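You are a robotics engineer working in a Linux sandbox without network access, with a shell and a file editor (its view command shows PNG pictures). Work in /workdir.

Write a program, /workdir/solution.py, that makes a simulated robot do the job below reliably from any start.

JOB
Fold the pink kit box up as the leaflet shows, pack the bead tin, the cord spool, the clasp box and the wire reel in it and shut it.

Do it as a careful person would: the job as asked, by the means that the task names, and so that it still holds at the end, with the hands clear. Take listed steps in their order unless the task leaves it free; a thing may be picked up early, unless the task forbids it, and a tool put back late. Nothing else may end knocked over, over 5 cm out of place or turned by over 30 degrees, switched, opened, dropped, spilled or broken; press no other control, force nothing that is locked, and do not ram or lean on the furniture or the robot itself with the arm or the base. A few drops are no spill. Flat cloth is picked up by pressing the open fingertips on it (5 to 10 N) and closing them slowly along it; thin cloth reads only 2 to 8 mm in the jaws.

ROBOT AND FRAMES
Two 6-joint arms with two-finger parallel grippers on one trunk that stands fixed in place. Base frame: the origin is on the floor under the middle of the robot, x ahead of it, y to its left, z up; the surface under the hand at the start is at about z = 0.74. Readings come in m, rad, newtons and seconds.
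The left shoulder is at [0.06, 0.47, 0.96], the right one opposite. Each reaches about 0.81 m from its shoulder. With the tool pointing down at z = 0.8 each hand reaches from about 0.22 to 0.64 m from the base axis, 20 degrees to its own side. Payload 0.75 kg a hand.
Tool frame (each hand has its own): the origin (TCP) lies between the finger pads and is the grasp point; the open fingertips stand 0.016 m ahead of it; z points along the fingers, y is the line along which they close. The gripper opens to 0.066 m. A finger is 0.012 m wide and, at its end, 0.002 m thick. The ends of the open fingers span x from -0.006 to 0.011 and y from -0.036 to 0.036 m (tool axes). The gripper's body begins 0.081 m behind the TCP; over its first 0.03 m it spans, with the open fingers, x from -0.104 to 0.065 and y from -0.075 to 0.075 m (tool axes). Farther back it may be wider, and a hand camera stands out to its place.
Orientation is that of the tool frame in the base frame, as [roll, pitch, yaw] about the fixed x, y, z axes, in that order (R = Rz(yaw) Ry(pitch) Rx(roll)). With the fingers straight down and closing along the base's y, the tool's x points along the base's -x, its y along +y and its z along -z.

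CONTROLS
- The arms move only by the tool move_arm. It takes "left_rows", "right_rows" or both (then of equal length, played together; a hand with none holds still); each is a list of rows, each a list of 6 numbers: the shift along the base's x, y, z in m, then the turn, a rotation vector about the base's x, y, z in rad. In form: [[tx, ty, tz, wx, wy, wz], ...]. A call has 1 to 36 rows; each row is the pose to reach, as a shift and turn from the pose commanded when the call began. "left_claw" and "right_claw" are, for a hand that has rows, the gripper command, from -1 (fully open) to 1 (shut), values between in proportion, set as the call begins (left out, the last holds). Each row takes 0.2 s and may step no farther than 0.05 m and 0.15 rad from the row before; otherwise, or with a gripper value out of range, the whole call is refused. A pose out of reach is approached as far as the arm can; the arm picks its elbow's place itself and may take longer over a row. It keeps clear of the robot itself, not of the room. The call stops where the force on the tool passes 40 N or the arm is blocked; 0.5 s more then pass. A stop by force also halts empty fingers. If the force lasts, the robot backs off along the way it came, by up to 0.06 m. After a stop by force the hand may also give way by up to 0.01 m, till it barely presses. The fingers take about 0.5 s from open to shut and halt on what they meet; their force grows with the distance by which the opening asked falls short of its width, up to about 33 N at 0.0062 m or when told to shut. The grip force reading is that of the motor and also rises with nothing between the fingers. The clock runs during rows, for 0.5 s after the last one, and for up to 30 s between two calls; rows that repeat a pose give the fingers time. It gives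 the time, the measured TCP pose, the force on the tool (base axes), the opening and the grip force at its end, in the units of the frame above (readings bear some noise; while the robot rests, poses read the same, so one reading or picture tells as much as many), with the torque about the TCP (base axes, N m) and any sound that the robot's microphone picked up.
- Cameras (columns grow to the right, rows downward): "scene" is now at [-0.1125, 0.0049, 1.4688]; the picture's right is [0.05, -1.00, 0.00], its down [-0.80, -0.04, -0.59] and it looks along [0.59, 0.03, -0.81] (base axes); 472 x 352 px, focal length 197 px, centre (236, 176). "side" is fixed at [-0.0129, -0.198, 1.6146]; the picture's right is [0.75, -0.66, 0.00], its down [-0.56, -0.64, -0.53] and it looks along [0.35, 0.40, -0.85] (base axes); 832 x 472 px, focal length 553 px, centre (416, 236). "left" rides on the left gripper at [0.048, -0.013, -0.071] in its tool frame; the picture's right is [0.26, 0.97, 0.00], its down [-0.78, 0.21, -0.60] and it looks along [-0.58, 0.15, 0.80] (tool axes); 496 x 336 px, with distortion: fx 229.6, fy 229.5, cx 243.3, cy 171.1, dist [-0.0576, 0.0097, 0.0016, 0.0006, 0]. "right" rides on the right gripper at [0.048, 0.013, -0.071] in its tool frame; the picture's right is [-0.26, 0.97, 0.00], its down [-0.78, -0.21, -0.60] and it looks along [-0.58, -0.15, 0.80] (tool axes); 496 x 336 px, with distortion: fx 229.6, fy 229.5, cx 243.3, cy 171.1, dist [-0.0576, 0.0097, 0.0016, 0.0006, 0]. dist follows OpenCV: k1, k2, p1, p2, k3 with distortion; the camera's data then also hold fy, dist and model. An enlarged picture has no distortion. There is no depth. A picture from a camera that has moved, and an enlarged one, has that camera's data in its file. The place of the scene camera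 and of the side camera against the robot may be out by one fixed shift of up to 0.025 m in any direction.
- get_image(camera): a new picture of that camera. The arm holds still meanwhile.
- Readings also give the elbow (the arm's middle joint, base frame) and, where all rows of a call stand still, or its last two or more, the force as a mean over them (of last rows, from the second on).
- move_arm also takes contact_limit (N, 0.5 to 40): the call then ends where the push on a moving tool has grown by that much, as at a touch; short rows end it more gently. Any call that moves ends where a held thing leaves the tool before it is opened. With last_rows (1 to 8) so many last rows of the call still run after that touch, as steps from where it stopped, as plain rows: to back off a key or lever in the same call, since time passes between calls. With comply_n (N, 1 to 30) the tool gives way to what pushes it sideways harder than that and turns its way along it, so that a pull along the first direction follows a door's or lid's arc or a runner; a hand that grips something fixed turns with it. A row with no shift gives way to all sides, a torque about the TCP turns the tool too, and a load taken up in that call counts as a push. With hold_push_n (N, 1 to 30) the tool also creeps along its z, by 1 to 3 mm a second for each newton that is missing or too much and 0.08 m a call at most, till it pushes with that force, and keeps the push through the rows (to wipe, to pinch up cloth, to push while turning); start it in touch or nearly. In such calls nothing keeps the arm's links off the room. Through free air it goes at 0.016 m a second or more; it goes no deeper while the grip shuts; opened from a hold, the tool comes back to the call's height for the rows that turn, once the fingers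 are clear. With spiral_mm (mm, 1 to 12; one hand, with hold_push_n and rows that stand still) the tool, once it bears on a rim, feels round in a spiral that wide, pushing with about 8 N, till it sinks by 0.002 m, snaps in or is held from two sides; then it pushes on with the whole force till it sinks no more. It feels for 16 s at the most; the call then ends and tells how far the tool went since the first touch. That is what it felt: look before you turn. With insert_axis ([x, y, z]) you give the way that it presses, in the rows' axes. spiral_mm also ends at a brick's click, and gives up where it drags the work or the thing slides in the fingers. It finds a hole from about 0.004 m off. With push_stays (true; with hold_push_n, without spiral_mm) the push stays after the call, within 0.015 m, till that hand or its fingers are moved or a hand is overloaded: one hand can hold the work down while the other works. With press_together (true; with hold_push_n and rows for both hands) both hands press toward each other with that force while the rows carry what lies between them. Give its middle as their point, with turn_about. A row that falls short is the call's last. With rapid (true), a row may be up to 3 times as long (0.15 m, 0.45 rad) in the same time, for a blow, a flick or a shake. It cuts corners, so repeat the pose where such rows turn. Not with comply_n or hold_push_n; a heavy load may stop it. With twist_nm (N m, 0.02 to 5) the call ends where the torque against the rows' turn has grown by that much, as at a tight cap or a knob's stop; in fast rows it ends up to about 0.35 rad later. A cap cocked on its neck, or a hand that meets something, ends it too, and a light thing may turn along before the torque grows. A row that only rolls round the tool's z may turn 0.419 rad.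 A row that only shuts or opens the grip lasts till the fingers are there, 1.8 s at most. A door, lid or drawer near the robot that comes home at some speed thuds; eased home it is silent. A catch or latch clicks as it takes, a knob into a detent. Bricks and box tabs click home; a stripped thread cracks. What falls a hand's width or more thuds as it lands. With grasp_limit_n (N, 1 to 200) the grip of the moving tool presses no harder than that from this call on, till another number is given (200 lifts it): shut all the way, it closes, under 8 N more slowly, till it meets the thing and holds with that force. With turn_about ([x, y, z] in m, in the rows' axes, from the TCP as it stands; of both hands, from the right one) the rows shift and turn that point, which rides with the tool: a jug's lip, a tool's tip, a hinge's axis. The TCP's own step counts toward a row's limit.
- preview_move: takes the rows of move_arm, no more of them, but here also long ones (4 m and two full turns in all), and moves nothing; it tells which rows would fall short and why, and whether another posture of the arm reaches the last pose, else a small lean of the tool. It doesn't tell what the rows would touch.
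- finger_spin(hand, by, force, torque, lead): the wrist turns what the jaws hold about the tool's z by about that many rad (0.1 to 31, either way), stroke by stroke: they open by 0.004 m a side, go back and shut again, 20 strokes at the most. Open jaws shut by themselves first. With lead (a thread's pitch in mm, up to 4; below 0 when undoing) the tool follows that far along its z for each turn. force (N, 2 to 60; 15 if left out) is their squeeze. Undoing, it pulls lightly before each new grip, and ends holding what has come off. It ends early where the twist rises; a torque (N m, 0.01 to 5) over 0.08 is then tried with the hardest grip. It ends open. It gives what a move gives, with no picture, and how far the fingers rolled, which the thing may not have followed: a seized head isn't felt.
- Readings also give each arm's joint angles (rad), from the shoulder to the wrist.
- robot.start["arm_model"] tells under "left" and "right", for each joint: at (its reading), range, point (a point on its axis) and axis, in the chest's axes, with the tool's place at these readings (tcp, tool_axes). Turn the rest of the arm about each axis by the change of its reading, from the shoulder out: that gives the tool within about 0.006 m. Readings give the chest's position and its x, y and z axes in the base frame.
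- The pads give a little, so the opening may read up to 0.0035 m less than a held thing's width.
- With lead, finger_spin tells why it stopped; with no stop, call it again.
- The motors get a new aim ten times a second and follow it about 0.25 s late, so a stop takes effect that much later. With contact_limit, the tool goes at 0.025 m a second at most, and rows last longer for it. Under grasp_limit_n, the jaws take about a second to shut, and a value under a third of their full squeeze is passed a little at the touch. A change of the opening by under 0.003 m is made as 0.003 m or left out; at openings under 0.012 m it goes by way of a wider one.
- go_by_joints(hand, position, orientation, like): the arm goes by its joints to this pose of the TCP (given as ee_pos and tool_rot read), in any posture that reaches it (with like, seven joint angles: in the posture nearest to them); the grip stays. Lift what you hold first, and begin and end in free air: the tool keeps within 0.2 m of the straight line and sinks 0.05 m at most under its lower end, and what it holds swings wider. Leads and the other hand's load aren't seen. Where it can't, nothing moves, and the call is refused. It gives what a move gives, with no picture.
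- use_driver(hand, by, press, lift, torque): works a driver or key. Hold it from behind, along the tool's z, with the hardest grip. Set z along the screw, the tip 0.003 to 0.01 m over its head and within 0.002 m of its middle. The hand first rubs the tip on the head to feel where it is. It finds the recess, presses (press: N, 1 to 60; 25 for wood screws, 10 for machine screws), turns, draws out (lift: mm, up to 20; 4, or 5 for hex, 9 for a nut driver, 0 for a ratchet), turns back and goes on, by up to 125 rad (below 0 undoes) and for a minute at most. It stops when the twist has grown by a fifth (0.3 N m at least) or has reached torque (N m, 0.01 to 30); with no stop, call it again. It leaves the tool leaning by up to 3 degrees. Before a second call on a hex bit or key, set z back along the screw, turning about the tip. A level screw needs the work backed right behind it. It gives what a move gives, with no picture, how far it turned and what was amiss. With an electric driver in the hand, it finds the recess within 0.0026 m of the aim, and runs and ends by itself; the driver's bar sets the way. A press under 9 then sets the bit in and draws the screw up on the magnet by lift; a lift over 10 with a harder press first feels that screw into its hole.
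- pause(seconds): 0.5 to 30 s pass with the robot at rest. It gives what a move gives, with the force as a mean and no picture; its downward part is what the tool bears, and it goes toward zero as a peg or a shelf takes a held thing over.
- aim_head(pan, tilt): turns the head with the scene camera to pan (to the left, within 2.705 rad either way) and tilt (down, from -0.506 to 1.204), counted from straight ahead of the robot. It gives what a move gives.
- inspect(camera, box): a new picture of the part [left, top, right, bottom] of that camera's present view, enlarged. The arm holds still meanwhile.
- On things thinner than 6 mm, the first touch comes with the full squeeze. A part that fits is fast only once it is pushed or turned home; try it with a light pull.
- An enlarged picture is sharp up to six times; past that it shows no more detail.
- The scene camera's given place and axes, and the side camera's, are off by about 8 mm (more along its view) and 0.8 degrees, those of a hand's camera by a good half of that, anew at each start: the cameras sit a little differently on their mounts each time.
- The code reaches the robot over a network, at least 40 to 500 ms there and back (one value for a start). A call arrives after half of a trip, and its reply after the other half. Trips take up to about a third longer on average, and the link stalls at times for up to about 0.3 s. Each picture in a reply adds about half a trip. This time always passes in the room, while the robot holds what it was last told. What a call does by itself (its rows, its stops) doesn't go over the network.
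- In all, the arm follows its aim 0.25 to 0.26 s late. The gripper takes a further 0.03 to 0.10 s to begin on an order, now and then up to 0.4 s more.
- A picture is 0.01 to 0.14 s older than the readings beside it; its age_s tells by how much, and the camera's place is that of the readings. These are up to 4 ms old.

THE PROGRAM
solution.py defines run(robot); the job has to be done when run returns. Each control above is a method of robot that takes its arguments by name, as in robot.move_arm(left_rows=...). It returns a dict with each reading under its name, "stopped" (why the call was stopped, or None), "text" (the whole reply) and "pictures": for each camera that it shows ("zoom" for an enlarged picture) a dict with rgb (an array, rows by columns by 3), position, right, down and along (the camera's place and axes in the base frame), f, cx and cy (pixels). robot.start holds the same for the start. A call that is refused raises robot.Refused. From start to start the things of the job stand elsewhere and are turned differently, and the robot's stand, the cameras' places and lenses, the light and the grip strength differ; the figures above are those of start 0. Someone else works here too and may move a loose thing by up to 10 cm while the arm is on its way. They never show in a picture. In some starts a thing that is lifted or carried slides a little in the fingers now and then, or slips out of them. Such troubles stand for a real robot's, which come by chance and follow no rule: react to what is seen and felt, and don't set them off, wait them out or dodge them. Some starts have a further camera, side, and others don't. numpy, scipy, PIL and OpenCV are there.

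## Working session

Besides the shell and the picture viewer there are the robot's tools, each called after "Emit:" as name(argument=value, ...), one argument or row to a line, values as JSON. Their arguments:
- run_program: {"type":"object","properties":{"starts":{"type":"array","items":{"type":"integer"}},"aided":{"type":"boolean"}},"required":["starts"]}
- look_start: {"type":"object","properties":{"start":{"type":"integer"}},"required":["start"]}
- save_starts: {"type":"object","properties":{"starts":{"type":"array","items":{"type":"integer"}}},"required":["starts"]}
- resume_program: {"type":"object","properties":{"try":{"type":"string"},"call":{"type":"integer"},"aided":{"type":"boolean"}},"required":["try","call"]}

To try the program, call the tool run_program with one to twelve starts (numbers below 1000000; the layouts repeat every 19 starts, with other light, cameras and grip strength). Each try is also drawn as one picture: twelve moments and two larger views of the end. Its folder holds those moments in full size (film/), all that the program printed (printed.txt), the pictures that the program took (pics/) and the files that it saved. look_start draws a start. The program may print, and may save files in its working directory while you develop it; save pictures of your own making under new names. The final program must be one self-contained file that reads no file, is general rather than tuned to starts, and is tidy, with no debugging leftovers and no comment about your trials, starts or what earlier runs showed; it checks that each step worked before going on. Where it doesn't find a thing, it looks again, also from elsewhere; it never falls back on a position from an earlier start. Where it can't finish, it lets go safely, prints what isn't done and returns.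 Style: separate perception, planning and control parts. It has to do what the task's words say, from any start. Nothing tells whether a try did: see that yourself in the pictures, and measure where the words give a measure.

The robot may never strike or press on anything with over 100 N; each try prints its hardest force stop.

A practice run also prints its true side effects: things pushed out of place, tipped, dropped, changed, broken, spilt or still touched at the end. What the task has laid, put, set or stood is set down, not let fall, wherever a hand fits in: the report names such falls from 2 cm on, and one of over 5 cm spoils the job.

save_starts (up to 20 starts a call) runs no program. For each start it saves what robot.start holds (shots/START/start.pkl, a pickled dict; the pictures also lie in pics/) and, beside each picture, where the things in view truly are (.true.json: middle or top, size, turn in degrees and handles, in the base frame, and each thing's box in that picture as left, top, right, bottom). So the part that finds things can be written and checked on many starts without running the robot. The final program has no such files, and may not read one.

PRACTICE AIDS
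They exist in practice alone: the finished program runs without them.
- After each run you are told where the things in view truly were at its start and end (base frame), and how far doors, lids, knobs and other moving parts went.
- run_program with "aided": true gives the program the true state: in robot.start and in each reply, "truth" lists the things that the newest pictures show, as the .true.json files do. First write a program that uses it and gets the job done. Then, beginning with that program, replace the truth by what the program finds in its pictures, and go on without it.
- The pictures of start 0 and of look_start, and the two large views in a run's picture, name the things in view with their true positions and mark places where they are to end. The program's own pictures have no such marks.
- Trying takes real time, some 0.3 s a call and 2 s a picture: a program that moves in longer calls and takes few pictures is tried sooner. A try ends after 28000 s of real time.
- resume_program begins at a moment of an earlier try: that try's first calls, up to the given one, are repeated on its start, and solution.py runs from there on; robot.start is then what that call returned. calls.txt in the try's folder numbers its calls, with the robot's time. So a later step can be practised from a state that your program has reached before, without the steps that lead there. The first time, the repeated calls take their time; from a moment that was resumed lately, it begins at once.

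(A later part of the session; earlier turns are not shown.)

```bash
cd /workdir && ls dev dev/src && wc -l dev/src/* && cat dev/src/10_geometry.py dev/src/20_arm.py dev/src/30_box.py
```

```text
dev:
006_start12.pkl
006_start4.pkl
build.py
cal1.py
devkit.py
e1.py
e2.py
e3.py
flat.py
geo.py
kin.py
lib0.py
m.png
mont.py
off.py
servo.py
servo2.py
servo3.py
show.sh
src
summ.py
v1.py
v2.py
x.py
x0.py
x0_old.py

dev/src:
10_geometry.py
20_arm.py
30_box.py
40_see.py
50_plan.py
60_control.py
70_job.py
75_fold.py
85_shut.py
   66 dev/src/10_geometry.py
  101 dev/src/20_arm.py
   90 dev/src/30_box.py
  180 dev/src/40_see.py
  170 dev/src/50_plan.py
  176 dev/src/60_control.py
  152 dev/src/70_job.py
  227 dev/src/75_fold.py
   82 dev/src/85_shut.py
 1244 total
"""Folds the pink kit box, packs the four goods in it and shuts it.

Parts: geometry, the arm's model, the box's model, perception, planning, control and the job.
Lengths are in metres and angles in radians unless a name or a comment says otherwise.
"""
import itertools
import re
from collections import namedtuple

import cv2
import numpy as np
from scipy.ndimage import map_coordinates
from scipy.optimize import least_squares
from scipy.spatial import cKDTree
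from scipy.spatial.transform import Rotation

# ======================================================================== geometry

MM = 0.001
DEG = np.pi / 180
EX, EY, EZ = np.eye(3)
TABLE = 0.74
SIDES = {"left": 1, "right": -1}
OTHER = {"left": "right", "right": "left"}


class Failed(Exception):
    """A step did not work."""


def unit(v):
    v = np.asarray(v, float)
    return v / np.linalg.norm(v)


def turn(vector):
    """Rotation matrix of a rotation vector."""
    return cv2.Rodrigues(np.asarray(vector, float))[0]


def turn_vector(matrix):
    return Rotation.from_matrix(matrix).as_rotvec()


def wrap(angle):
    return (angle + np.pi) % (2 * np.pi) - np.pi


def tool_frame(z, x):
    """Tool axes with the fingers along z and the tool's x as near as may be to x."""
    z = unit(z)
    x = unit(np.asarray(x, float) - z * np.dot(x, z))
    return np.column_stack([x, np.cross(z, x), z])


def within(corners, points):
    """Which points lie in a convex polygon, going by x and y."""
    edges = np.roll(corners, -1, 0) - corners
    off = points[:, None] - corners
    sides = edges[:, 0] * off[..., 1] - edges[:, 1] * off[..., 0]
    return (sides >= 0).all(1) | (sides <= 0).all(1)


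DOWN = tool_frame(-EZ, -EX)


# ======================================================================== the arm's model

UPPER_ARM, UPPER_ARM_BEND, FOREARM, HAND = 0.30585, 0.196, 0.30, 0.1997
TIP = np.array([0.003, 0.0, 0.0165])
WRIST_TO_TOOL = np.array([[0, 0, 1.0], [0, 1, 0], [-1, 0, 0]])
STIFFNESS = np.array([80.0, 380.0, 380.0, 65.0, 120.0, 11.0])
SAG = np.array([0.0, 2.85, 2.65, 15.5, 10.0, 20.0]) * 1e-3
PLAY = np.array([5.7, 3.3, 8.2, 2.9, 1.7, 5.8]) * 1e-3
PLAY_PER_LOAD = np.array([0.0, 1.33, 0.0, 0.0, 0.0, 0.0]) * 1e-3
USUAL_JOINTS = np.array([0.0, 0.6, 1.3, 0.0, 1.0, 0.0])

# How far an arm may differ from its readings: the turn and shift of its base and of its camera,
# and for each joint an offset, a flex under load and an error of scale.
ERROR_SPREAD = np.concatenate([[0.005, 0.005, 0.015], [0.012, 0.012, 0.005], [0.012] * 3, [0.004] * 3,
                               [0.02, 0.02, 0.02, 0.04, 0.04, 0.02],
                               [1e-4, 0.002, 0.004, 0.005, 0.005, 1e-4], [0.008] * 3 + [0.002] * 3])


class ArmModel:
    """Kinematics of one arm, as its readings have them and as the cameras show them to be."""

    def __init__(self, side, shoulder):
        self.side = side
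        self.shoulder = np.asarray(shoulder, float)
        self.error = np.zeros(len(ERROR_SPREAD))

    def chain(self, q):
        """A point on each joint's axis, the axes, and the TCP's place and orientation."""
        waist = turn(EZ * q[0])
        lean = q[1] + UPPER_ARM_BEND
        elbow = self.shoulder + waist @ [UPPER_ARM * np.sin(lean), 0, UPPER_ARM * np.cos(lean)]
        forearm = waist @ turn(EY * (q[1] + q[2] - np.pi / 2)) @ turn(EX * q[3])
        wrist = elbow + FOREARM * forearm[:, 0]
        hand = forearm @ turn(EY * q[4]) @ turn(EX * q[5])
        points = np.array([self.shoulder, self.shoulder, elbow, wrist, wrist, wrist])
        axes = np.array([EZ, waist[:, 1], waist[:, 1], forearm[:, 0], forearm[:, 1], hand[:, 0]])
        return points, axes, wrist + HAND * hand[:, 0], hand @ WRIST_TO_TOOL

    def read_pose(self, q):
        return self.chain(q)[2:]

    def read_joints(self, position, rotation):
        """Joint angles of a read TCP pose; beyond reach the arm comes out straight."""
        wrist = position - HAND * rotation[:, 2] - self.shoulder
        span = min(np.linalg.norm(wrist), UPPER_ARM + FOREARM - 1e-6)
        waist = np.arctan2(wrist[1], wrist[0])
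        at_shoulder = np.arccos((UPPER_ARM ** 2 + span ** 2 - FOREARM ** 2) / (2 * UPPER_ARM * span))
        at_elbow = np.arccos((UPPER_ARM ** 2 + FOREARM ** 2 - span ** 2) / (2 * UPPER_ARM * FOREARM))
        shoulder = np.arctan2(np.hypot(*wrist[:2]), wrist[2]) - at_shoulder - UPPER_ARM_BEND
        elbow = np.pi - at_elbow + UPPER_ARM_BEND
        m = (turn(EZ * waist) @ turn(EY * (shoulder + elbow - np.pi / 2))).T @ rotation @ WRIST_TO_TOOL.T
        return np.array([waist, shoulder, elbow, np.arctan2(m[1, 0], -m[2, 0]),
                         np.arccos(np.clip(m[0, 0], -1, 1)), np.arctan2(m[0, 1], m[0, 2])])

    def load(self, q):
        """Torque of the arm's own weight about each joint."""
        points, axes, _, rotation = self.chain(q)
        shoulder, elbow, wrist = points[1:4]
        torque = np.zeros(6)
        for joints, mass, centre in ((2, 0.8, shoulder + 0.68 * (elbow - shoulder)),
                                     (3, 0.74, elbow + 0.6 * (wrist - elbow)),
                                     (6, 0.75, wrist + rotation @ [-0.01, 0, 0.085])):
            lever = centre - points[:joints]
            torque[:joints] += 9.81 * mass * (lever[:, 0] * axes[:joints, 1] - lever[:, 1] * axes[:joints, 0])
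        return torque

    def tip_jacobian(self, q):
        points, axes, position, rotation = self.chain(q)
        return np.cross(axes, position + rotation @ TIP - points).T

    def joint_error(self, q):
        usual = USUAL_JOINTS - [0.8 * SIDES[self.side], 0, 0, 0, 0, 0]
        return self.error[12:18] + self.error[18:24] * self.load(q) + self.error[24:30] * (q - usual)

    def tip_pose(self, q):
        """True place of the shut fingertips and true tool axes at the read joint angles."""
        position, rotation = self.read_pose(q + self.joint_error(q))
        base = turn(self.error[:3])
        return self.shoulder + self.error[3:6] + base @ (position + rotation @ TIP - self.shoulder), base @ rotation

    def solve(self, tip, rotation):
        """Read joint angles that truly bring the fingertips to this pose."""
        base = turn(self.error[:3])
        position = self.shoulder + base.T @ (tip - rotation @ TIP - self.shoulder - self.error[3:6])
        true = self.read_joints(position, base.T @ rotation)
        return true - self.joint_error(true - self.joint_error(true))

    def camera_pose(self, q, mount):
        """True axes and place of the hand's camera; mount holds the given ones in the tool frame."""
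        tip, rotation = self.tip_pose(q)
        return rotation @ mount[0] @ turn(self.error[6:9]), tip + rotation @ (mount[1] + self.error[9:12] - TIP)


def finger_points(gap, fingers):
    """Points on the fingers' edges, in tool axes from the shut tip; fingers holds their signs along y."""
    back, across, out = np.meshgrid(np.arange(0, 50.0), np.linspace(0, 1, 5), [0, 1], indexing="ij")
    x = (across - 1) * (5.5 + 0.364 * back) + across * (5.5 + 0.213 * back)
    y = gap / MM / 2 + np.where(out, 1.8 + 0.456 * back, 0.105 * back)
    return MM * np.vstack([np.column_stack([x.ravel(), sign * y.ravel(), -back.ravel()]) for sign in fingers])


# ======================================================================== the box's model
# The box's frame lies in the middle of its floor, half way up the card: x to the lid, y to the left.

CARD = 2.8 * MM
FLOOR = TABLE + CARD
BOARD_HALF, BOARD_TOP = 75 * MM, TABLE + 10 * MM
Place = namedtuple("Place", "xy yaw")
Panel = namedtuple("Panel", "parent pivot outward corners")


def both_halves(half):
    return half + [(x, -y) for x, y in reversed(half)]


def die_cut():
    """The panels of the blank, parents first, from their flat outlines in millimetres."""
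    cut = {"floor": (None, (0, 0), (1, 0), both_halves([(-71.6, 86.5), (71.6, 86.5)])),
           "front wall": ("floor", (-71.6, 0), (-1, 0), both_halves([(-118.7, 88.2), (-71.6, 88.2)])),
           "wall top": ("front wall", (-118.7, 0), (-1, 0), both_halves([(-125.2, 84), (-118.7, 84.2)])),
           "inner wall": ("wall top", (-125.2, 0), (-1, 0), both_halves([(-172.2, 81.2), (-125.2, 84)])),
           "back wall": ("floor", (71.6, 0), (1, 0), both_halves([(71.6, 86.5), (118.4, 86.5)])),
           "lid": ("back wall", (118.4, 0), (1, 0), both_halves([(118.4, 82.8), (251.5, 82.8)])),
           "lid flap": ("lid", (251.5, 0), (1, 0), both_halves([(251.5, 77.8), (291.6, 65.4)]))}
    for side, s in SIDES.items():
        for name, parent, pivot, outward, corners in (
                ("side", "floor", (0, 86.5), (0, 1), [(-69.4, 86.5), (-69.4, 133.6), (69.4, 133.6), (69.4, 86.5)]),
                ("front ear", side + " side", (-68.1, 111), (-1, 0),
                 [(-129.3, 90.1), (-129.3, 122.2), (-109.2, 132), (-68.1, 132), (-68.1, 90.1)]),
                ("back ear", side + " side", (68.1, 111), (1, 0),
                 [(68.1, 90), (68.1, 132), (104.2, 132), (123.4, 122), (123.4, 90)]),
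                ("lid wing", "lid", (185, 82.2), (0, 1),
                 [(126.1, 82.2), (127.7, 90), (133, 98), (142, 106), (153, 113), (168.4, 121), (231.1, 121),
                  (246.3, 82.2)])):
            cut[f"{side} {name}"] = (parent, (pivot[0], s * pivot[1]), (outward[0], s * outward[1]),
                                     [(x, s * y) for x, y in corners][::s])
    return {name: Panel(parent, np.append(pivot, 0) * MM, np.append(outward, 0.0),
                        np.pad(np.array(corners, float), ((0, 0), (0, 1))) * MM)
            for name, (parent, pivot, outward, corners) in cut.items()}


PANELS = die_cut()
OUTLINE = MM * np.array(both_halves([
    (-172.2, 30.3), (-175.2, 32), (-175.2, 63.5), (-172.2, 65), (-172.2, 81.2), (-120.3, 84.2), (-120.3, 90.1),
    (-129.3, 90.1), (-129.3, 122.2), (-109.2, 132), (-69.4, 132), (-69.4, 133.6), (69.4, 133.6), (69.4, 132),
    (104.2, 132), (123.4, 122), (123.4, 90), (120.1, 90), (120.1, 82.8), (126.1, 82.8), (127.7, 90), (133, 98),
    (142, 106), (153, 113), (168.4, 121), (231.1, 121), (246.1, 82.8), (253.1, 82.8), (253.1, 77.3),
    (291.6, 65.4)]))


class Box:
    """Where the box lies and how far each crease is folded."""

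    def __init__(self, x, y, yaw, angles=None):
        self.x, self.y, self.yaw = x, y, yaw
        self.angles = {name: 0.0 for name in PANELS} | dict(angles or {})
        self.axes = turn(EZ * yaw)
        self.origin = np.array([x, y, TABLE + CARD / 2])
        self.placed = {"floor": (self.axes, self.origin)}

    def folded(self, angles):
        return Box(self.x, self.y, self.yaw, self.angles | angles)

    def placement(self, name):
        """Rotation and shift that carry a panel from its flat place to its place in the room."""
        if name not in self.placed:
            panel = PANELS[name]
            rotation, shift = self.placement(panel.parent)
            fold = turn(np.array([panel.outward[1], -panel.outward[0], 0]) * self.angles[name])
            self.placed[name] = rotation @ fold, shift + rotation @ (panel.pivot - fold @ panel.pivot)
        return self.placed[name]

    def on(self, name, flat):
        """Place in the room of points of a panel, given in the flat blank's frame."""
        rotation, shift = self.placement(name)
        return np.asarray(flat) @ rotation.T + shift

    def at(self, x, y, height):
        """Place in the room of a point given in millimetres, its height counted from the table."""
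        return self.origin + self.axes @ [x * MM, y * MM, height * MM - CARD / 2]

    def local(self, point):
        """The reverse of at."""
        return ((point - self.origin) @ self.axes + EZ * CARD / 2) / MM

    def distance(self, other):
        """How far the flat blank's corners lie at most from those of another."""
        flat = np.pad(OUTLINE, ((0, 0), (0, 1)))
        return np.linalg.norm(self.on("floor", flat) - other.on("floor", flat), axis=1).max()
```

```bash
cd /workdir && cat dev/src/40_see.py dev/src/50_plan.py
```

```text
# ======================================================================== perception: cameras and the flat blank


class View:
    """A picture with its camera's lens and pose."""

    def __init__(self, picture):
        self.rgb = np.asarray(picture["rgb"])
        self.focal = np.array([picture["f"], picture.get("fy", picture["f"])], float)
        self.centre = np.array([picture["cx"], picture["cy"]], float)
        self.distortion = np.array(picture["dist"], float) if picture.get("dist") is not None else None
        u, _, v = np.linalg.svd(np.column_stack([picture["right"], picture["down"], picture["along"]]))
        self.axes, self.position = u @ v, np.array(picture["position"], float)

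    def rays(self, pixels):
        """Directions in the camera's own axes."""
        flat = (np.asarray(pixels, float).reshape(-1, 2) - self.centre) / self.focal
        if self.distortion is not None and len(flat):
            flat = cv2.undistortPoints(flat[:, None], np.eye(3), self.distortion)[:, 0]
        return np.column_stack([flat, np.ones(len(flat))])

    def project(self, points):
        seen = (np.asarray(points) - self.position) @ self.axes
        flat = seen[..., :2] / np.maximum(seen[..., 2:], 1e-3)
        if self.distortion is not None:
            k1, k2, p1, p2 = self.distortion[:4]
            r2 = np.minimum((flat ** 2).sum(-1, keepdims=True), 4)
            flat = flat * (1 + k1 * r2 + k2 * r2 ** 2 + 2 * (flat @ [p2, p1])[..., None]) + r2 * [p2, p1]
        return flat * self.focal + self.centre

    def from_above(self, centre, half, pitch, height):
        """The picture laid on a level plane, rows along x and columns along y, with the grid's points."""
        steps = np.arange(-half, half + pitch / 2, pitch)
        x, y = np.meshgrid(centre[0] + steps, centre[1] + steps, indexing="ij")
        grid = np.dstack([x, y, np.full_like(x, height)])
        pixels = (self.project(grid) - 0.5).astype(np.float32)
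        return cv2.remap(self.rgb, pixels[..., 0], pixels[..., 1], cv2.INTER_LINEAR), grid


def channels(rgb, blur=0.8):
    return cv2.GaussianBlur(rgb.astype(np.float32), (0, 0), blur).transpose(2, 0, 1)


def is_card(r, g, b):
    return (r > 1.02 * g) & (r > 95) & (b > 0.86 * g)


def is_table(r, g, b):
    return (g > r) & (g > b) & (g > 35)


def find_blank(view):
    """Rough place of the flat blank, from its shape as seen from above, or None."""
    pitch = 5 * MM
    top, grid = view.from_above((0.4, 0.0), 0.8, pitch, FLOOR)
    r, g, b = channels(top)
    pink = (r > 1.06 * g) & (r > 110) & (b > 0.93 * g) & (b < r)
    evidence = pink.astype(np.float32) - 2 * is_table(r, g, b).astype(np.float32)
    reach = 64
    best = (0.0, None)
    for yaw in np.arange(-180, 180, 3) * DEG:
        shape = np.zeros((2 * reach + 1,) * 2, np.uint8)
        corners = OUTLINE @ turn(EZ * yaw)[:2, :2].T / pitch + reach
        cv2.fillPoly(shape, [np.round(corners[:, ::-1]).astype(np.int32)], 1)
        rim = cv2.dilate(shape, np.ones((7, 7), np.uint8)) - shape
        score = cv2.filter2D(evidence, -1, (shape - 0.5 * rim).astype(np.float32),
                             borderType=cv2.BORDER_CONSTANT) / shape.sum()
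        peak = np.unravel_index(score.argmax(), score.shape)
        if score[peak] > best[0]:
            best = (score[peak], Box(*grid[peak][:2], yaw))
    return best[1] if best[0] > 0.5 else None


def card_rim(view):
    """Rays through the line between card and table, and rays one pixel outside it."""
    r, g, b = channels(view.rgb)
    card = cv2.morphologyEx(is_card(r, g, b).astype(np.uint8), cv2.MORPH_OPEN, np.ones((3, 3)))
    rim = card - cv2.erode(card, cv2.getStructuringElement(cv2.MORPH_CROSS, (3, 3)))
    rows, columns = np.array(np.nonzero(rim[6:-6, 6:-6])) + 6
    soft = cv2.GaussianBlur(card.astype(np.float32), (0, 0), 1.8)
    normals = -np.column_stack([cv2.Sobel(soft, -1, 1, 0)[rows, columns], cv2.Sobel(soft, -1, 0, 1)[rows, columns]])
    normals /= np.linalg.norm(normals, axis=1, keepdims=True) + 1e-9
    steps = np.arange(-3, 6.01, 0.25)
    across = np.array([rows[:, None] + normals[:, 1:] * steps, columns[:, None] + normals[:, :1] * steps])
    red = map_coordinates(r, across, order=3, mode="nearest")
    beyond = [map_coordinates(c, across[..., -1], order=1, mode="nearest") for c in (r, g, b)]
    keep = is_table(*beyond) & (red[:, 0] - red[:, -1] > 30)
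    fall = np.maximum(red[:, :24] - red[:, 2:26], 0) ** 4 + 1e-9
    pixels = np.column_stack([columns, rows]) + 0.5 + normals * (fall @ steps[1:25] / fall.sum(1))[:, None]
    return view.rays(pixels[keep]), view.rays((pixels + normals)[keep])


def outline_samples():
    points, normals = [], []
    for a, b in zip(OUTLINE, np.roll(OUTLINE, -1, 0)):
        count = max(1, int(np.linalg.norm(b - a) / (0.5 * MM)))
        points.append(a + np.outer((np.arange(count) + 0.5) / count, b - a))
        normals.append(np.tile(unit([a[1] - b[1], b[0] - a[0]]), (count, 1)))
    return cKDTree(np.vstack(points)), np.vstack(normals)


OUTLINE_POINTS, OUTLINE_NORMALS = outline_samples()
Sighting = namedtuple("Sighting", "axes position weight good")


def outline_misfit(axes, position, rays, outer_rays):
    """Pixels by which rays miss the blank's outline, for a camera pose in the blank's frame."""
    hits = []
    for bundle in (rays @ axes.T, outer_rays @ axes.T):
        hits.append(position[:2] + bundle[:, :2] * (CARD / 2 - position[2]) / np.minimum(bundle[:, 2:], -0.05))
    distance, nearest = OUTLINE_POINTS.query(hits[0])
    normals, pixel = OUTLINE_NORMALS[nearest], hits[1] - hits[0]
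    off = ((hits[0] - OUTLINE_POINTS.data[nearest]) * normals).sum(1)
    off = np.where(distance > np.abs(off) + 0.4 * MM, np.sign(off) * distance, off)
    return off / np.maximum(np.abs((pixel * normals).sum(1)), 0.5 * np.linalg.norm(pixel, axis=1) + 1e-9)


def sight_blank(rim, axes, position, box, scales=(20, 6, 2, 0.6)):
    """A camera's pose in the flat blank's frame, refined from a guess of it in the room."""
    axes, position = box.axes.T @ axes, (position - box.origin) @ box.axes
    if len(rim[0]) < 150:
        return Sighting(axes, position, np.zeros((6, 6)), False)
    spread = np.array([0.05] * 3 + [0.02] * 3)
    change = np.zeros(7)
    for scale in scales:
        def misfit(x):
            return np.r_[outline_misfit(turn(x[:3]) @ axes, position + x[3:6], *rim) - x[6],
                         x[:6] / spread * scale, np.full(9, x[6] * scale / 2)]
        fit = least_squares(misfit, change, loss="cauchy", f_scale=scale, x_scale=np.r_[spread, 2], max_nfev=25)
        change = fit.x
    off = fit.fun[:len(rim[0])]
    near = np.abs(off) < 1
    covariance = np.linalg.inv(fit.jac.T @ fit.jac + 1e-6 * np.eye(7))[:6, :6] + np.diag([1e-6] * 3 + [4e-8] * 3)
    good = near.mean() > 0.6 and np.sqrt(np.mean(off[near] ** 2)) < 0.45 and abs(change[6]) < 1.5
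    return Sighting(turn(change[:3]) @ axes, position + change[3:6],
                    np.linalg.cholesky(np.linalg.inv(covariance)).T, good)


def sighting_misfit(sighting, axes, position, box):
    return sighting.weight @ np.r_[turn_vector(box.axes.T @ axes @ sighting.axes.T),
                                   (position - box.origin) @ box.axes - sighting.position]


def place_blank(rim, camera, box):
    """Place of the flat blank, refined from a guess, for a camera whose pose is known; None if it does not fit."""
    def misfit(x):
        guess = Box(*x[:3])
        return np.r_[outline_misfit(guess.axes.T @ camera.axes, (camera.position - guess.origin) @ guess.axes, *rim)
                     - x[3], np.full(9, x[3])]
    if len(rim[0]) < 150:
        return None
    x = np.array([box.x, box.y, box.yaw, 0])
    for scale in (20, 6, 2, 0.6):
        x = least_squares(misfit, x, loss="cauchy", f_scale=scale, x_scale=[0.01, 0.01, 0.05, 1], max_nfev=25).x
    return Box(*x[:3]) if (np.abs(misfit(x)) < 1.5).mean() > 0.6 else None


Shot = namedtuple("Shot", "view rim box")


def calibrate_arm(model, mount, shots):
    """Fits an arm's errors to its hand camera's shots of the flat blank; tells how many of them agree."""
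    joints = []
    for shot in shots:
        tool = shot.view.axes @ mount[0].T
        joints.append(model.read_joints(shot.view.position - tool @ mount[1], tool))
    for scales in ((20, 6, 2, 0.6), (5, 2, 0.6), (2, 0.6)):
        seen = [(q, sight_blank(shot.rim, *model.camera_pose(q, mount), shot.box, scales), shot.box)
                for q, shot in zip(joints, shots)]
        seen = [entry for entry in seen if entry[1].good]

        def misfit(x):
            model.error = x * ERROR_SPREAD
            return np.concatenate([sighting_misfit(sighting, *model.camera_pose(q, mount), box)
                                   for q, sighting, box in seen] + [x])
        fit = least_squares(misfit, model.error / ERROR_SPREAD, loss="soft_l1", f_scale=2, max_nfev=40)
        model.error = fit.x * ERROR_SPREAD
    return int((np.linalg.norm(fit.fun[:6 * len(seen)].reshape(-1, 6), axis=1) < 6).sum())


# ======================================================================== planning

Way = namedtuple("Way", "tip rotation force", defaults=(np.zeros(3),))
OPEN, SHUT = 66 * MM, 0.0
CREASE_TORQUE = 1.22  # N m for each metre of crease


def lean(box, tilt=0, toward=0, spin=180):
    """Tool axes from degrees in the box's frame: the azimuth of the tool's x, then the fingers' tilt and its way."""
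    hinge = np.array([np.sin(toward * DEG), -np.cos(toward * DEG), 0])
    return box.axes @ turn(hinge * tilt * DEG) @ turn(EZ * (spin + 180) * DEG) @ DOWN


def shifted(way, shift):
    return Way(way.tip + shift, way.rotation)


def swung(way, centre, vector):
    """A pose turned about a point."""
    rotation = turn(vector)
    return way._replace(tip=centre + rotation @ (way.tip - centre), rotation=rotation @ way.rotation)


def reaching(model, tip, least=0):
    """The most upright pose at a point that the arm reaches with ease, or None."""
    heading = np.arctan2(*(tip - model.shoulder)[1::-1])
    for tilt in range(least, 41, 5):
        rotation = turn(EZ * heading) @ turn(-EY * tilt * DEG) @ turn(-EZ * heading) @ DOWN
        q = model.solve(tip, rotation)
        if comfortable(q) and q[2] > 0.8:
            return Way(tip, rotation)
    return None


def easier(model, way):
    """Of a pose and its twin with the fingers swapped, the one that rolls the wrist less."""
    return min((way, way._replace(rotation=way.rotation @ turn(EZ * np.pi))),
               key=lambda twin: abs(model.solve(*twin[:2])[5]))


def board_push(model, board, goal):
    """Start and end of a push with open fingers on an edge, or astride a corner, of the goods board."""
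    shift = np.append(goal - board.xy, 0)
    heading = np.arctan2(shift[1], shift[0])
    eighth = round((heading - board.yaw) / (45 * DEG))
    facing = board.yaw + eighth * 45 * DEG
    forward, course = turn(EZ * facing)[:, 0], turn(EZ * np.clip(heading, facing - 0.2, facing + 0.2))[:, 0]
    behind = (BOARD_HALF * np.sqrt(2) - OPEN / 2 if eighth % 2 else BOARD_HALF) + 6.5 * MM
    tip = np.append(board.xy, TABLE + 5 * MM) - behind * forward
    slope = 0.22 if np.linalg.norm((tip - model.shoulder)[:2]) > 0.54 else 0
    touch = easier(model, Way(tip, tool_frame(-EZ - slope * forward, forward)))
    return shifted(touch, -0.012 * forward), shifted(touch, (shift @ course) * course)


class Stroke:
    """The arc on which a fingertip pushes a panel round its crease.

    Each key holds an angle of the crease, the spot on the flat blank that the fingertip follows there
    (millimetres) and the hand's lean (degrees). Of open fingers, the lower one pushes.
    """

    def __init__(self, box, panel, keys, gap=SHUT):
        self.box, self.name, self.panel = box, panel, PANELS[panel]
        self.keys, self.gap = np.array(keys, float), gap
        lower = -np.sign(lean(box, *self.keys[0, 3:])[2, 1])
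        self.points = finger_points(gap, [lower] if gap else [1, -1])
        self.blade = EY * lower * gap / 2
        self.along = np.cross(EZ, self.panel.outward)
        spot = np.append(self.keys[-1, 1:3], 0) * MM
        self.face = next(panel.corners for panel in PANELS.values() if within(panel.corners, spot[None]))
        self.radius = (spot - self.panel.pivot) @ self.panel.outward
        self.push = CREASE_TORQUE * np.ptp(self.panel.corners @ self.along) / self.radius

    def way(self, angle, push=0.0):
        x, y, *hand = (np.interp(angle / DEG, self.keys[:, 0], column) for column in self.keys[:, 1:].T)
        box, rotation = self.box.folded({self.name: angle}), lean(self.box, *hand)
        return Way(box.on(self.name, [x * MM, y * MM, 0]) - rotation @ self.blade, rotation,
                   push * box.placement(self.name)[0][:, 2])

    def arc(self, start, end, push=0.0):
        count = int(abs(end - start) * self.radius / (6 * MM)) + 1
        return [self.way(angle, push) for angle in np.linspace(start, end, count + 1)[1:]]

    def pushed(self, way):
        """The angle to which the fingers push the panel in a pose."""
        rotation, shift = self.box.placement(self.panel.parent)
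        local = (way.tip + self.points @ way.rotation.T - shift) @ rotation - self.panel.pivot
        out, up = local @ self.panel.outward, local[:, 2]
        radius = np.hypot(out, up)
        flat = self.panel.pivot + np.outer(local @ self.along, self.along) + np.outer(radius, self.panel.outward)
        touching = within(self.face, flat)
        touching[0] = True
        angles = wrap(np.arctan2(up, out) - np.pi / 2) + np.pi / 2 + CARD / 2 / radius
        return angles[touching].max()

    def pushing(self, degrees, push=0.0):
        """Poses in which the fingers push the panel to these angles."""
        return [self.way(self.angle_for(angle * DEG), push) for angle in degrees]

    def angle_for(self, wanted):
        """How far round its arc the fingertip has to go to push the panel to an angle."""
        angle = wanted
        for _ in range(12):
            angle += 0.6 * (wanted - self.pushed(self.way(angle)))
        return angle


def roll_way(box, wall, roll, gap):
    """Pose in which the right hand's far finger pushes the front wall and its inner wall to angles in degrees."""
    folded = box.folded({"front wall": wall * DEG, "wall top": min(0.7 * roll, 90) * DEG,
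                         "inner wall": max(0.3 * roll, roll - 90) * DEG})
    touch = folded.on("inner wall", MM * np.array([-156, -30, -1.4]))
    behind = 18 * MM * max(0, np.sin((115 - wall - roll) * DEG)) + 1.8 * MM + gap / 2
    push = np.interp(roll, (0, 15, 35, 60), (2, 5.5, 5.5, 4)) * folded.placement("inner wall")[0][:, 2]
    return Way(touch - behind * box.axes[:, 0], lean(box, spin=270), push)


def front_grip(box, y, spin, height=24):
    return Way(box.at(-68.3, y, height), lean(box, spin=spin))


def line(model, start, end, step=0.03, turn_step=0.11):
    """Way points on a straight line; the tool turns as it would if the joints went straight there."""
    a, b = model.solve(*start[:2]), model.solve(*end[:2])
    swing = turn_vector(end.rotation @ start.rotation.T)
    count = max(1, int(np.ceil(np.linalg.norm(end.tip - start.tip) / step - 1e-6)))
    while True:
        shares = np.arange(count + 1) / count
        if np.linalg.norm(swing) < 0.6:
            rotations = [turn(swing * s) @ start.rotation for s in shares]
        else:
            rotations = [model.tip_pose(a + (b - a) * s)[1] for s in shares]
        if all(np.linalg.norm(turn_vector(r @ before.T)) <= turn_step for before, r in zip(rotations, rotations[1:])):
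            return [Way(start.tip + (end.tip - start.tip) * s, r, start.force + (end.force - start.force) * s)
                    for s, r in zip(shares[1:], rotations[1:])]
        count += 1 + count // 6


def comfortable(q):
    """Whether joint angles keep clear of their stops, a straight elbow and a straight wrist."""
    return 0.55 < q[2] < 2.9 and q[1] < 1.19 and abs(q[3]) < 2.6 and 0.3 < q[4] < 2.12 and abs(q[5]) < 2.9


def survey_poses(model, box, count):
    """Varied hand poses from which the hand's camera sees much of the flat blank's outline."""
    random = np.random.default_rng(0)
    rim = box.on("floor", np.pad(OUTLINE_POINTS.data[::40], ((0, 0), (0, 1))))
    poses = []
    for _ in range(20000):
        tip = box.at(random.uniform(-120, 140), random.uniform(-140, 140), random.uniform(70, 150))
        heading = np.arctan2(*(tip - model.shoulder)[1::-1])
        rotation = (turn(EZ * heading) @ turn([random.uniform(-0.6, 0.6), random.uniform(-0.8, 0.3), 0])
                    @ turn(EZ * random.uniform(-2.4, 2.4)) @ DOWN)
        q = model.solve(tip, rotation)
        if not comfortable(q) or abs(q[3]) > 1.4 or q[4] < 0.5 or (tip - 0.13 * rotation[:, 2])[0] < 0.3:
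            continue
        rays = (rim - tip) @ rotation - [0.045, 0, -0.087]
        ahead, aside = np.arctan2(-rays[:, 0], rays[:, 2]), np.arctan2(rays[:, 1], np.hypot(rays[:, 0], rays[:, 2]))
        in_view = (ahead > 0.1) & (ahead < 1.2) & (np.abs(aside) < np.where(ahead < 0.45, 0.7, 0.3))
        if in_view.mean() > 0.3:
            poses.append((q, Way(tip, rotation)))
            if len(poses) == 12 * count:
                break
    chosen = poses[:1]
    while len(chosen) < min(count, len(poses)):
        chosen.append(max(poses, key=lambda pose: min(
            np.linalg.norm((pose[0] - q) * [4, 2, 1.5, 1, 1, 0.6]) for q, _ in chosen)))
    return [way for _, way in sorted(chosen, key=lambda pose: pose[0][5] + pose[0][3])]
```

```bash
cd /workdir && cat dev/src/60_control.py dev/src/70_job.py
```

```text
# ======================================================================== control

MOST_ROWS = 36


class Arm:
    """One arm's state, and the commands that make its soft joints follow a path of the fingertips."""

    def __init__(self, side, start):
        chest = np.array(start["chest position"]) + start["arm_model"][side]["point"][1]
        self.side, self.model = side, ArmModel(side, chest)
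        self.heading = np.zeros(6)
        self.take(start)
        self.commanded, self.target = (self.read[0], DOWN), self.pose

    def take(self, reply):
        self.read = (np.array(reply[self.side + "_ee_pos"]),
                     Rotation.from_euler("xyz", reply[self.side + "_tool_rot"]).as_matrix())
        self.q = self.model.read_joints(*self.read)
        self.gap = reply[self.side + "_finger_gap"]
        self.force = np.array(reply[self.side + "_ft_force"])

    @property
    def pose(self):
        return Way(*self.model.tip_pose(self.q))

    def drive(self, way):
        """A way point's joint angles, and how far beyond them to aim for its force."""
        q = self.model.solve(way.tip, way.rotation)
        return q, self.model.tip_jacobian(q).T @ way.force / STIFFNESS

    def aims(self, path):
        """Poses to command for a path, with sag, friction and the wanted push allowed for."""
        poses, before = [], sum(self.drive(self.target))
        for way in path:
            q, push = self.drive(way)
            self.heading = np.clip(self.heading + (q + push - before) / 0.002, -1, 1)
            load = self.model.load(q)
            poses.append(self.model.read_pose(q - SAG * load + push
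                                              + self.heading * (PLAY + PLAY_PER_LOAD * np.abs(load))))
            before = q + push
        self.target = path[-1]
        return poses


def short_steps(starts, aims):
    """The hands' lists of poses, made equally long and filled in so that no row steps too far."""
    rows = {side: [starts[side]] for side in aims}
    for k in range(max(map(len, aims.values()))):
        steps = {}
        for side, poses in aims.items():
            (position, rotation), (new_position, new_rotation) = rows[side][-1], poses[min(k, len(poses) - 1)]
            steps[side] = position, rotation, new_position - position, turn_vector(new_rotation @ rotation.T)
        count = 1 + int(max(max(np.linalg.norm(step[2]) / 0.048, np.linalg.norm(step[3]) / 0.145)
                            for step in steps.values()))
        for side, (position, rotation, shift, swing) in steps.items():
            rows[side] += [(position + shift * share, turn(swing * share) @ rotation)
                           for share in np.arange(1, count + 1) / count]
    return {side: poses[1:] for side, poses in rows.items()}


class Body:
    """The robot's arms, head and cameras."""

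    def __init__(self, robot):
        self.robot = robot
        self.arms = {side: Arm(side, robot.start) for side in SIDES}
        self.mounts = {side: [] for side in SIDES}
        self.heard = ""
        self.scene = None

    def take(self, reply):
        for arm in self.arms.values():
            arm.take(reply)
        self.heard += reply["text"].lower()

    def unwind(self, side, position, rotation):
        """Goes by the joints to a read pose, after which the commanded pose is known exactly."""
        self.take(self.robot.go_by_joints(hand=side, position=[float(v) for v in position],
                                          orientation=Rotation.from_matrix(rotation).as_euler("xyz").tolist()))
        arm = self.arms[side]
        arm.commanded, arm.target = (np.array(position, float), rotation), arm.pose

    def follow(self, paths, gaps=None, carrying=False, **options):
        """Plays paths of one way point a row, together; gaps gives openings of the fingers."""
        aims = {side: self.arms[side].aims(path) for side, path in paths.items()}
        for side, gap in (gaps or {}).items():
            if gap is not None:
                options[side + "_claw"] = float(np.clip(1 - 2 * gap / OPEN, -1, 1))
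        for _ in range(20):
            aims = short_steps({side: arm.commanded for side, arm in self.arms.items()}, aims)
            played = self.play({side: poses[:MOST_ROWS] for side, poses in aims.items()}, options, carrying)
            aims = {side: poses[played:] for side, poses in aims.items()}
            if not any(aims.values()):
                return
        raise Failed("a move did not come to its end")

    def play(self, aims, options, carrying):
        """One call of move_arm; tells how many rows were played. Card that gives in the jaws may end it early."""
        rows = {}
        for side, poses in aims.items():
            position, rotation = self.arms[side].commanded
            rows[side + "_rows"] = [np.r_[p - position, turn_vector(r @ rotation.T)].tolist() for p, r in poses]
        reply = self.robot.move_arm(**rows, **options)
        self.take(reply)
        why = reply["stopped"] or ("out of reach" if "out of reach" in reply["text"] else "")
        for side, poses in aims.items():
            self.arms[side].commanded = self.arms[side].read if why else poses[-1]
        if not why:
            return MOST_ROWS
        if "left the tool" in why and not carrying:
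            return int(re.search(r"row (\d+)", why + " row 1")[1]) - 1
        for side in aims:
            self.arms[side].target = self.arms[side].pose
        raise Failed(f"a move was cut short: {why}")

    def route(self, side, ways, step):
        """Straight lines from an arm's last target through way points."""
        arm = self.arms[side]
        return [point for start, end in zip([arm.target, *ways], ways) for point in line(arm.model, start, end, step)]

    def go(self, side, *ways, step=0.035, gap=None, **options):
        self.follow({side: self.route(side, ways, step)}, {side: gap}, **options)

    def go_both(self, ways, step=0.035, gaps=None):
        self.follow({side: self.route(side, points, step) for side, points in ways.items()}, gaps)

    def line_up(self, side, way):
        """Brings a free hand exactly to a pose by repeating one approach; gives the pose aimed at for that."""
        arm, aim = self.arms[side], way
        outward = unit((way.tip - arm.model.shoulder) * [1, 1, 0])
        for attempt in range(3):
            if attempt:
                aim = shifted(aim, way.tip - arm.pose.tip)
            self.go(side, shifted(aim, MM * (9 * EZ - 4 * outward + 3 * np.cross(EZ, outward))))
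            self.go(side, aim, step=0.003)
            if np.linalg.norm(arm.pose.tip - way.tip) < 0.7 * MM:
                break
        return aim

    def grip(self, side, gap, force=200):
        """Moves the fingers with the arm at rest; gives the opening that they come to."""
        arm = self.arms[side]
        self.follow({side: [arm.target] * (2 if gap else 5)}, {side: gap}, grasp_limit_n=force)
        return arm.gap

    def wait(self, seconds):
        self.take(self.robot.pause(seconds=seconds))

    def aim_head(self, pan, tilt):
        self.take(self.robot.aim_head(pan=pan, tilt=tilt))
        self.scene = View(self.robot.get_image(camera="scene")["pictures"]["scene"])

    def look(self, points=None):
        """A scene picture, enlarged so that it just holds the points if any are given."""
        if points is None:
            view = View(self.robot.get_image(camera="scene")["pictures"]["scene"])
        else:
            pixels = self.scene.project(points)
            corners = np.clip([np.floor(pixels.min(0)), np.ceil(pixels.max(0))], 0, self.scene.rgb.shape[1::-1])
            view = View(self.robot.inspect(camera="scene", box=corners.astype(int).ravel().tolist())["pictures"]["zoom"])
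        view.axes, view.position = self.scene.axes, self.scene.position
        return view

    def hand_view(self, side):
        view = View(self.robot.get_image(camera=side)["pictures"][side])
        position, rotation = self.arms[side].read
        self.mounts[side].append((rotation.T @ view.axes, (view.position - position) @ rotation))
        return view

    def mount(self, side):
        """The hand camera's given axes and place in the tool frame."""
        axes, places = zip(*self.mounts[side])
        return Rotation.from_matrix(np.array(axes)).mean().as_matrix(), np.median(places, axis=0)


# ======================================================================== the job: making room

PARK = {side: Way(np.array([0.32, 0.30 * sign, 0.92]), DOWN) for side, sign in SIDES.items()}
AWAY = {side: Way(np.array([0.26, 0.42 * sign, 1.0]), DOWN) for side, sign in SIDES.items()}
BOARD_ASIDE = np.array([0.33, -0.385])
TRAY_SPOT, LID_SPOT, PACKING_SPOT, SHUTTING_SPOT = (0.385, 0.0), (0.31, 0.0), (0.35, -0.03), (0.34, 0.03)


class Bench:
    """What is known of the things on the table, and the moves that all steps share."""

    def __init__(self, robot):
        self.body = Body(robot)
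        self.arms = self.body.arms
        self.box = self.board = self.board_home = None
        self.shots = {side: [] for side in SIDES}

    def spot(self, x, y):
        """A point on the table that is given from the robot, as the cameras have it."""
        return np.array([x, y]) + np.mean([arm.model.error[3:5] for arm in self.arms.values()], axis=0)

    def park(self, *sides):
        self.body.go_both({side: [self.raised(side), PARK[side]] for side in sides or SIDES})

    def raised(self, side, height=0.075):
        target = self.arms[side].target
        return shifted(target, max(0, TABLE + height - target.tip[2]) * EZ)

    def hover(self, side, way, gap, height=0.075):
        """Goes over the things on the table to above a pose."""
        above = shifted(way, max(0.015, TABLE + height - way.tip[2]) * EZ)
        self.body.go(side, self.raised(side, height))
        self.body.go(side, above, gap=gap, grasp_limit_n=200)

    def press(self, ways, force):
        """Brings hovering fingertips down on things and leans on them."""
        self.body.go_both({side: [shifted(way, 10 * MM * EZ)] for side, way in ways.items()}, step=0.02)
        self.body.go_both({side: [way] for side, way in ways.items()}, step=0.004)
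        for shares in ((0.4, 0.7, 1), (1,)):
            for side in ways:
                arm = self.arms[side]
                arm.target = arm.pose._replace(force=arm.target.force)
            self.body.follow({side: [self.arms[side].target._replace(force=-force * share * EZ) for share in shares]
                              for side in ways})

    def unpress(self, *sides):
        paths = {}
        for side in sides:
            arm = self.arms[side]
            paths[side] = ([arm.pose._replace(force=arm.target.force[2] * EZ / 2), arm.pose]
                           + line(arm.model, arm.pose, shifted(arm.pose, 0.025 * EZ), 0.009))
        self.body.follow(paths)

    def drag(self, starts, ends, force):
        """Slides a flat thing over the table under the fingertips."""
        for side, way in starts.items():
            self.hover(side, way, SHUT)
        self.press(starts, force)
        count = int(max(np.linalg.norm(ends[side].tip - starts[side].tip) for side in starts) / 0.008) + 1
        paths = {}
        for side, start in starts.items():
            shift, swing = ends[side].tip - start.tip, turn_vector(ends[side].rotation @ start.rotation.T)
            push = force * (0.4 * shift / max(np.linalg.norm(shift), 0.02) - EZ)
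            touch = self.arms[side].pose.tip
            paths[side] = [Way(touch + shift * share, turn(swing * share) @ start.rotation, push)
                           for share in np.arange(count + 1) / count]
        self.body.follow(paths)
        self.unpress(*starts)

    def blank_rim(self, box):
        flat = np.pad(OUTLINE, ((0, 0), (0, 1)))
        views = [self.body.look(box.on("floor", flat[half] * 1.15)) for half in (flat[:, 0] < 0.13, flat[:, 0] > 0.06)]
        return [np.vstack(rays) for rays in zip(*map(card_rim, views))]

    def see_blank(self):
        rough = find_blank(self.body.look())
        box = rough and place_blank(self.blank_rim(rough), self.body.scene, rough)
        if not box:
            raise Failed("the flat box was not found")
        self.box = box


def get_bearings(bench):
    """Finds the flat box and, by its known shape, the true pose of the scene camera."""
    body = bench.body
    for side in SIDES:
        body.unwind(side, AWAY[side].tip, DOWN)
    for pan, tilt in ((0.0, 0.95), (0.15, 1.05), (-0.15, 0.85)):
        body.aim_head(pan, tilt)
        box = find_blank(body.scene)
        sighting = box and sight_blank(bench.blank_rim(box), body.scene.axes, body.scene.position, box)
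        if sighting and sighting.good:
            body.scene.axes, body.scene.position = box.axes @ sighting.axes, box.origin + box.axes @ sighting.position
            bench.box = box
            return
    raise Failed("the flat box was not found")


def calibrate(bench, count):
    """Measures each arm's errors with its own camera over the flat box."""
    body = bench.body
    for side, arm in bench.arms.items():
        for _ in range(3):
            box, shots = bench.box, []
            for way in survey_poses(arm.model, box, count):
                body.go(side, way, way)
                view = body.hand_view(side)
                shots.append(Shot(view, card_rim(view), box))
            body.go(side, AWAY[side])
            bench.see_blank()
            if box.distance(bench.box) < 2 * MM:
                bench.shots[side] += shots
                if calibrate_arm(arm.model, body.mount(side), bench.shots[side]) >= 0.6 * len(bench.shots[side]):
                    break
        else:
            raise Failed(f"the {side} arm could not be calibrated")


def slide_board(bench, goal, tolerance):
    """Pushes the goods board by its edge with the right hand's open fingers."""
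    body = bench.body
    for _ in range(6):
        bench.see_board()
        if np.linalg.norm(goal - bench.board.xy) < tolerance:
            return
        start, end = board_push(bench.arms["right"].model, bench.board, goal)
        bench.hover("right", start, OPEN)
        body.go("right", shifted(start, 0.012 * EZ))
        body.go("right", start, step=0.004)
        body.go("right", end, shifted(end, 0.008 * unit(start.tip - end.tip)), step=0.009)
        body.go("right", bench.raised("right"), AWAY["right"])
    raise Failed("the goods board did not slide")


def centre_blank(bench):
    """Slides the flat box to where both hands reach all of its tray."""
    goal = Box(*bench.spot(*TRAY_SPOT), 0.0)
    for _ in range(8):
        box = bench.box
        if box.distance(goal) < 0.02:
            return
        starts, ends = ({side: reaching(bench.arms[side].model, place.at(30, 110 * sign, 3), least=10)
                         for side, sign in SIDES.items()} for place in (box, goal))
        if not all(starts.values()):
            side = "left" if starts["left"] else "right"
            starts, ends = ({side: reaching(bench.arms[side].model, place.at(0, 0, 3))} for place in (box, goal))
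        bench.drag(starts, ends, 11)
        bench.body.go_both({side: [bench.raised(side), AWAY[side]] for side in SIDES})
        bench.see_blank()
    raise Failed("the flat box did not slide")
```

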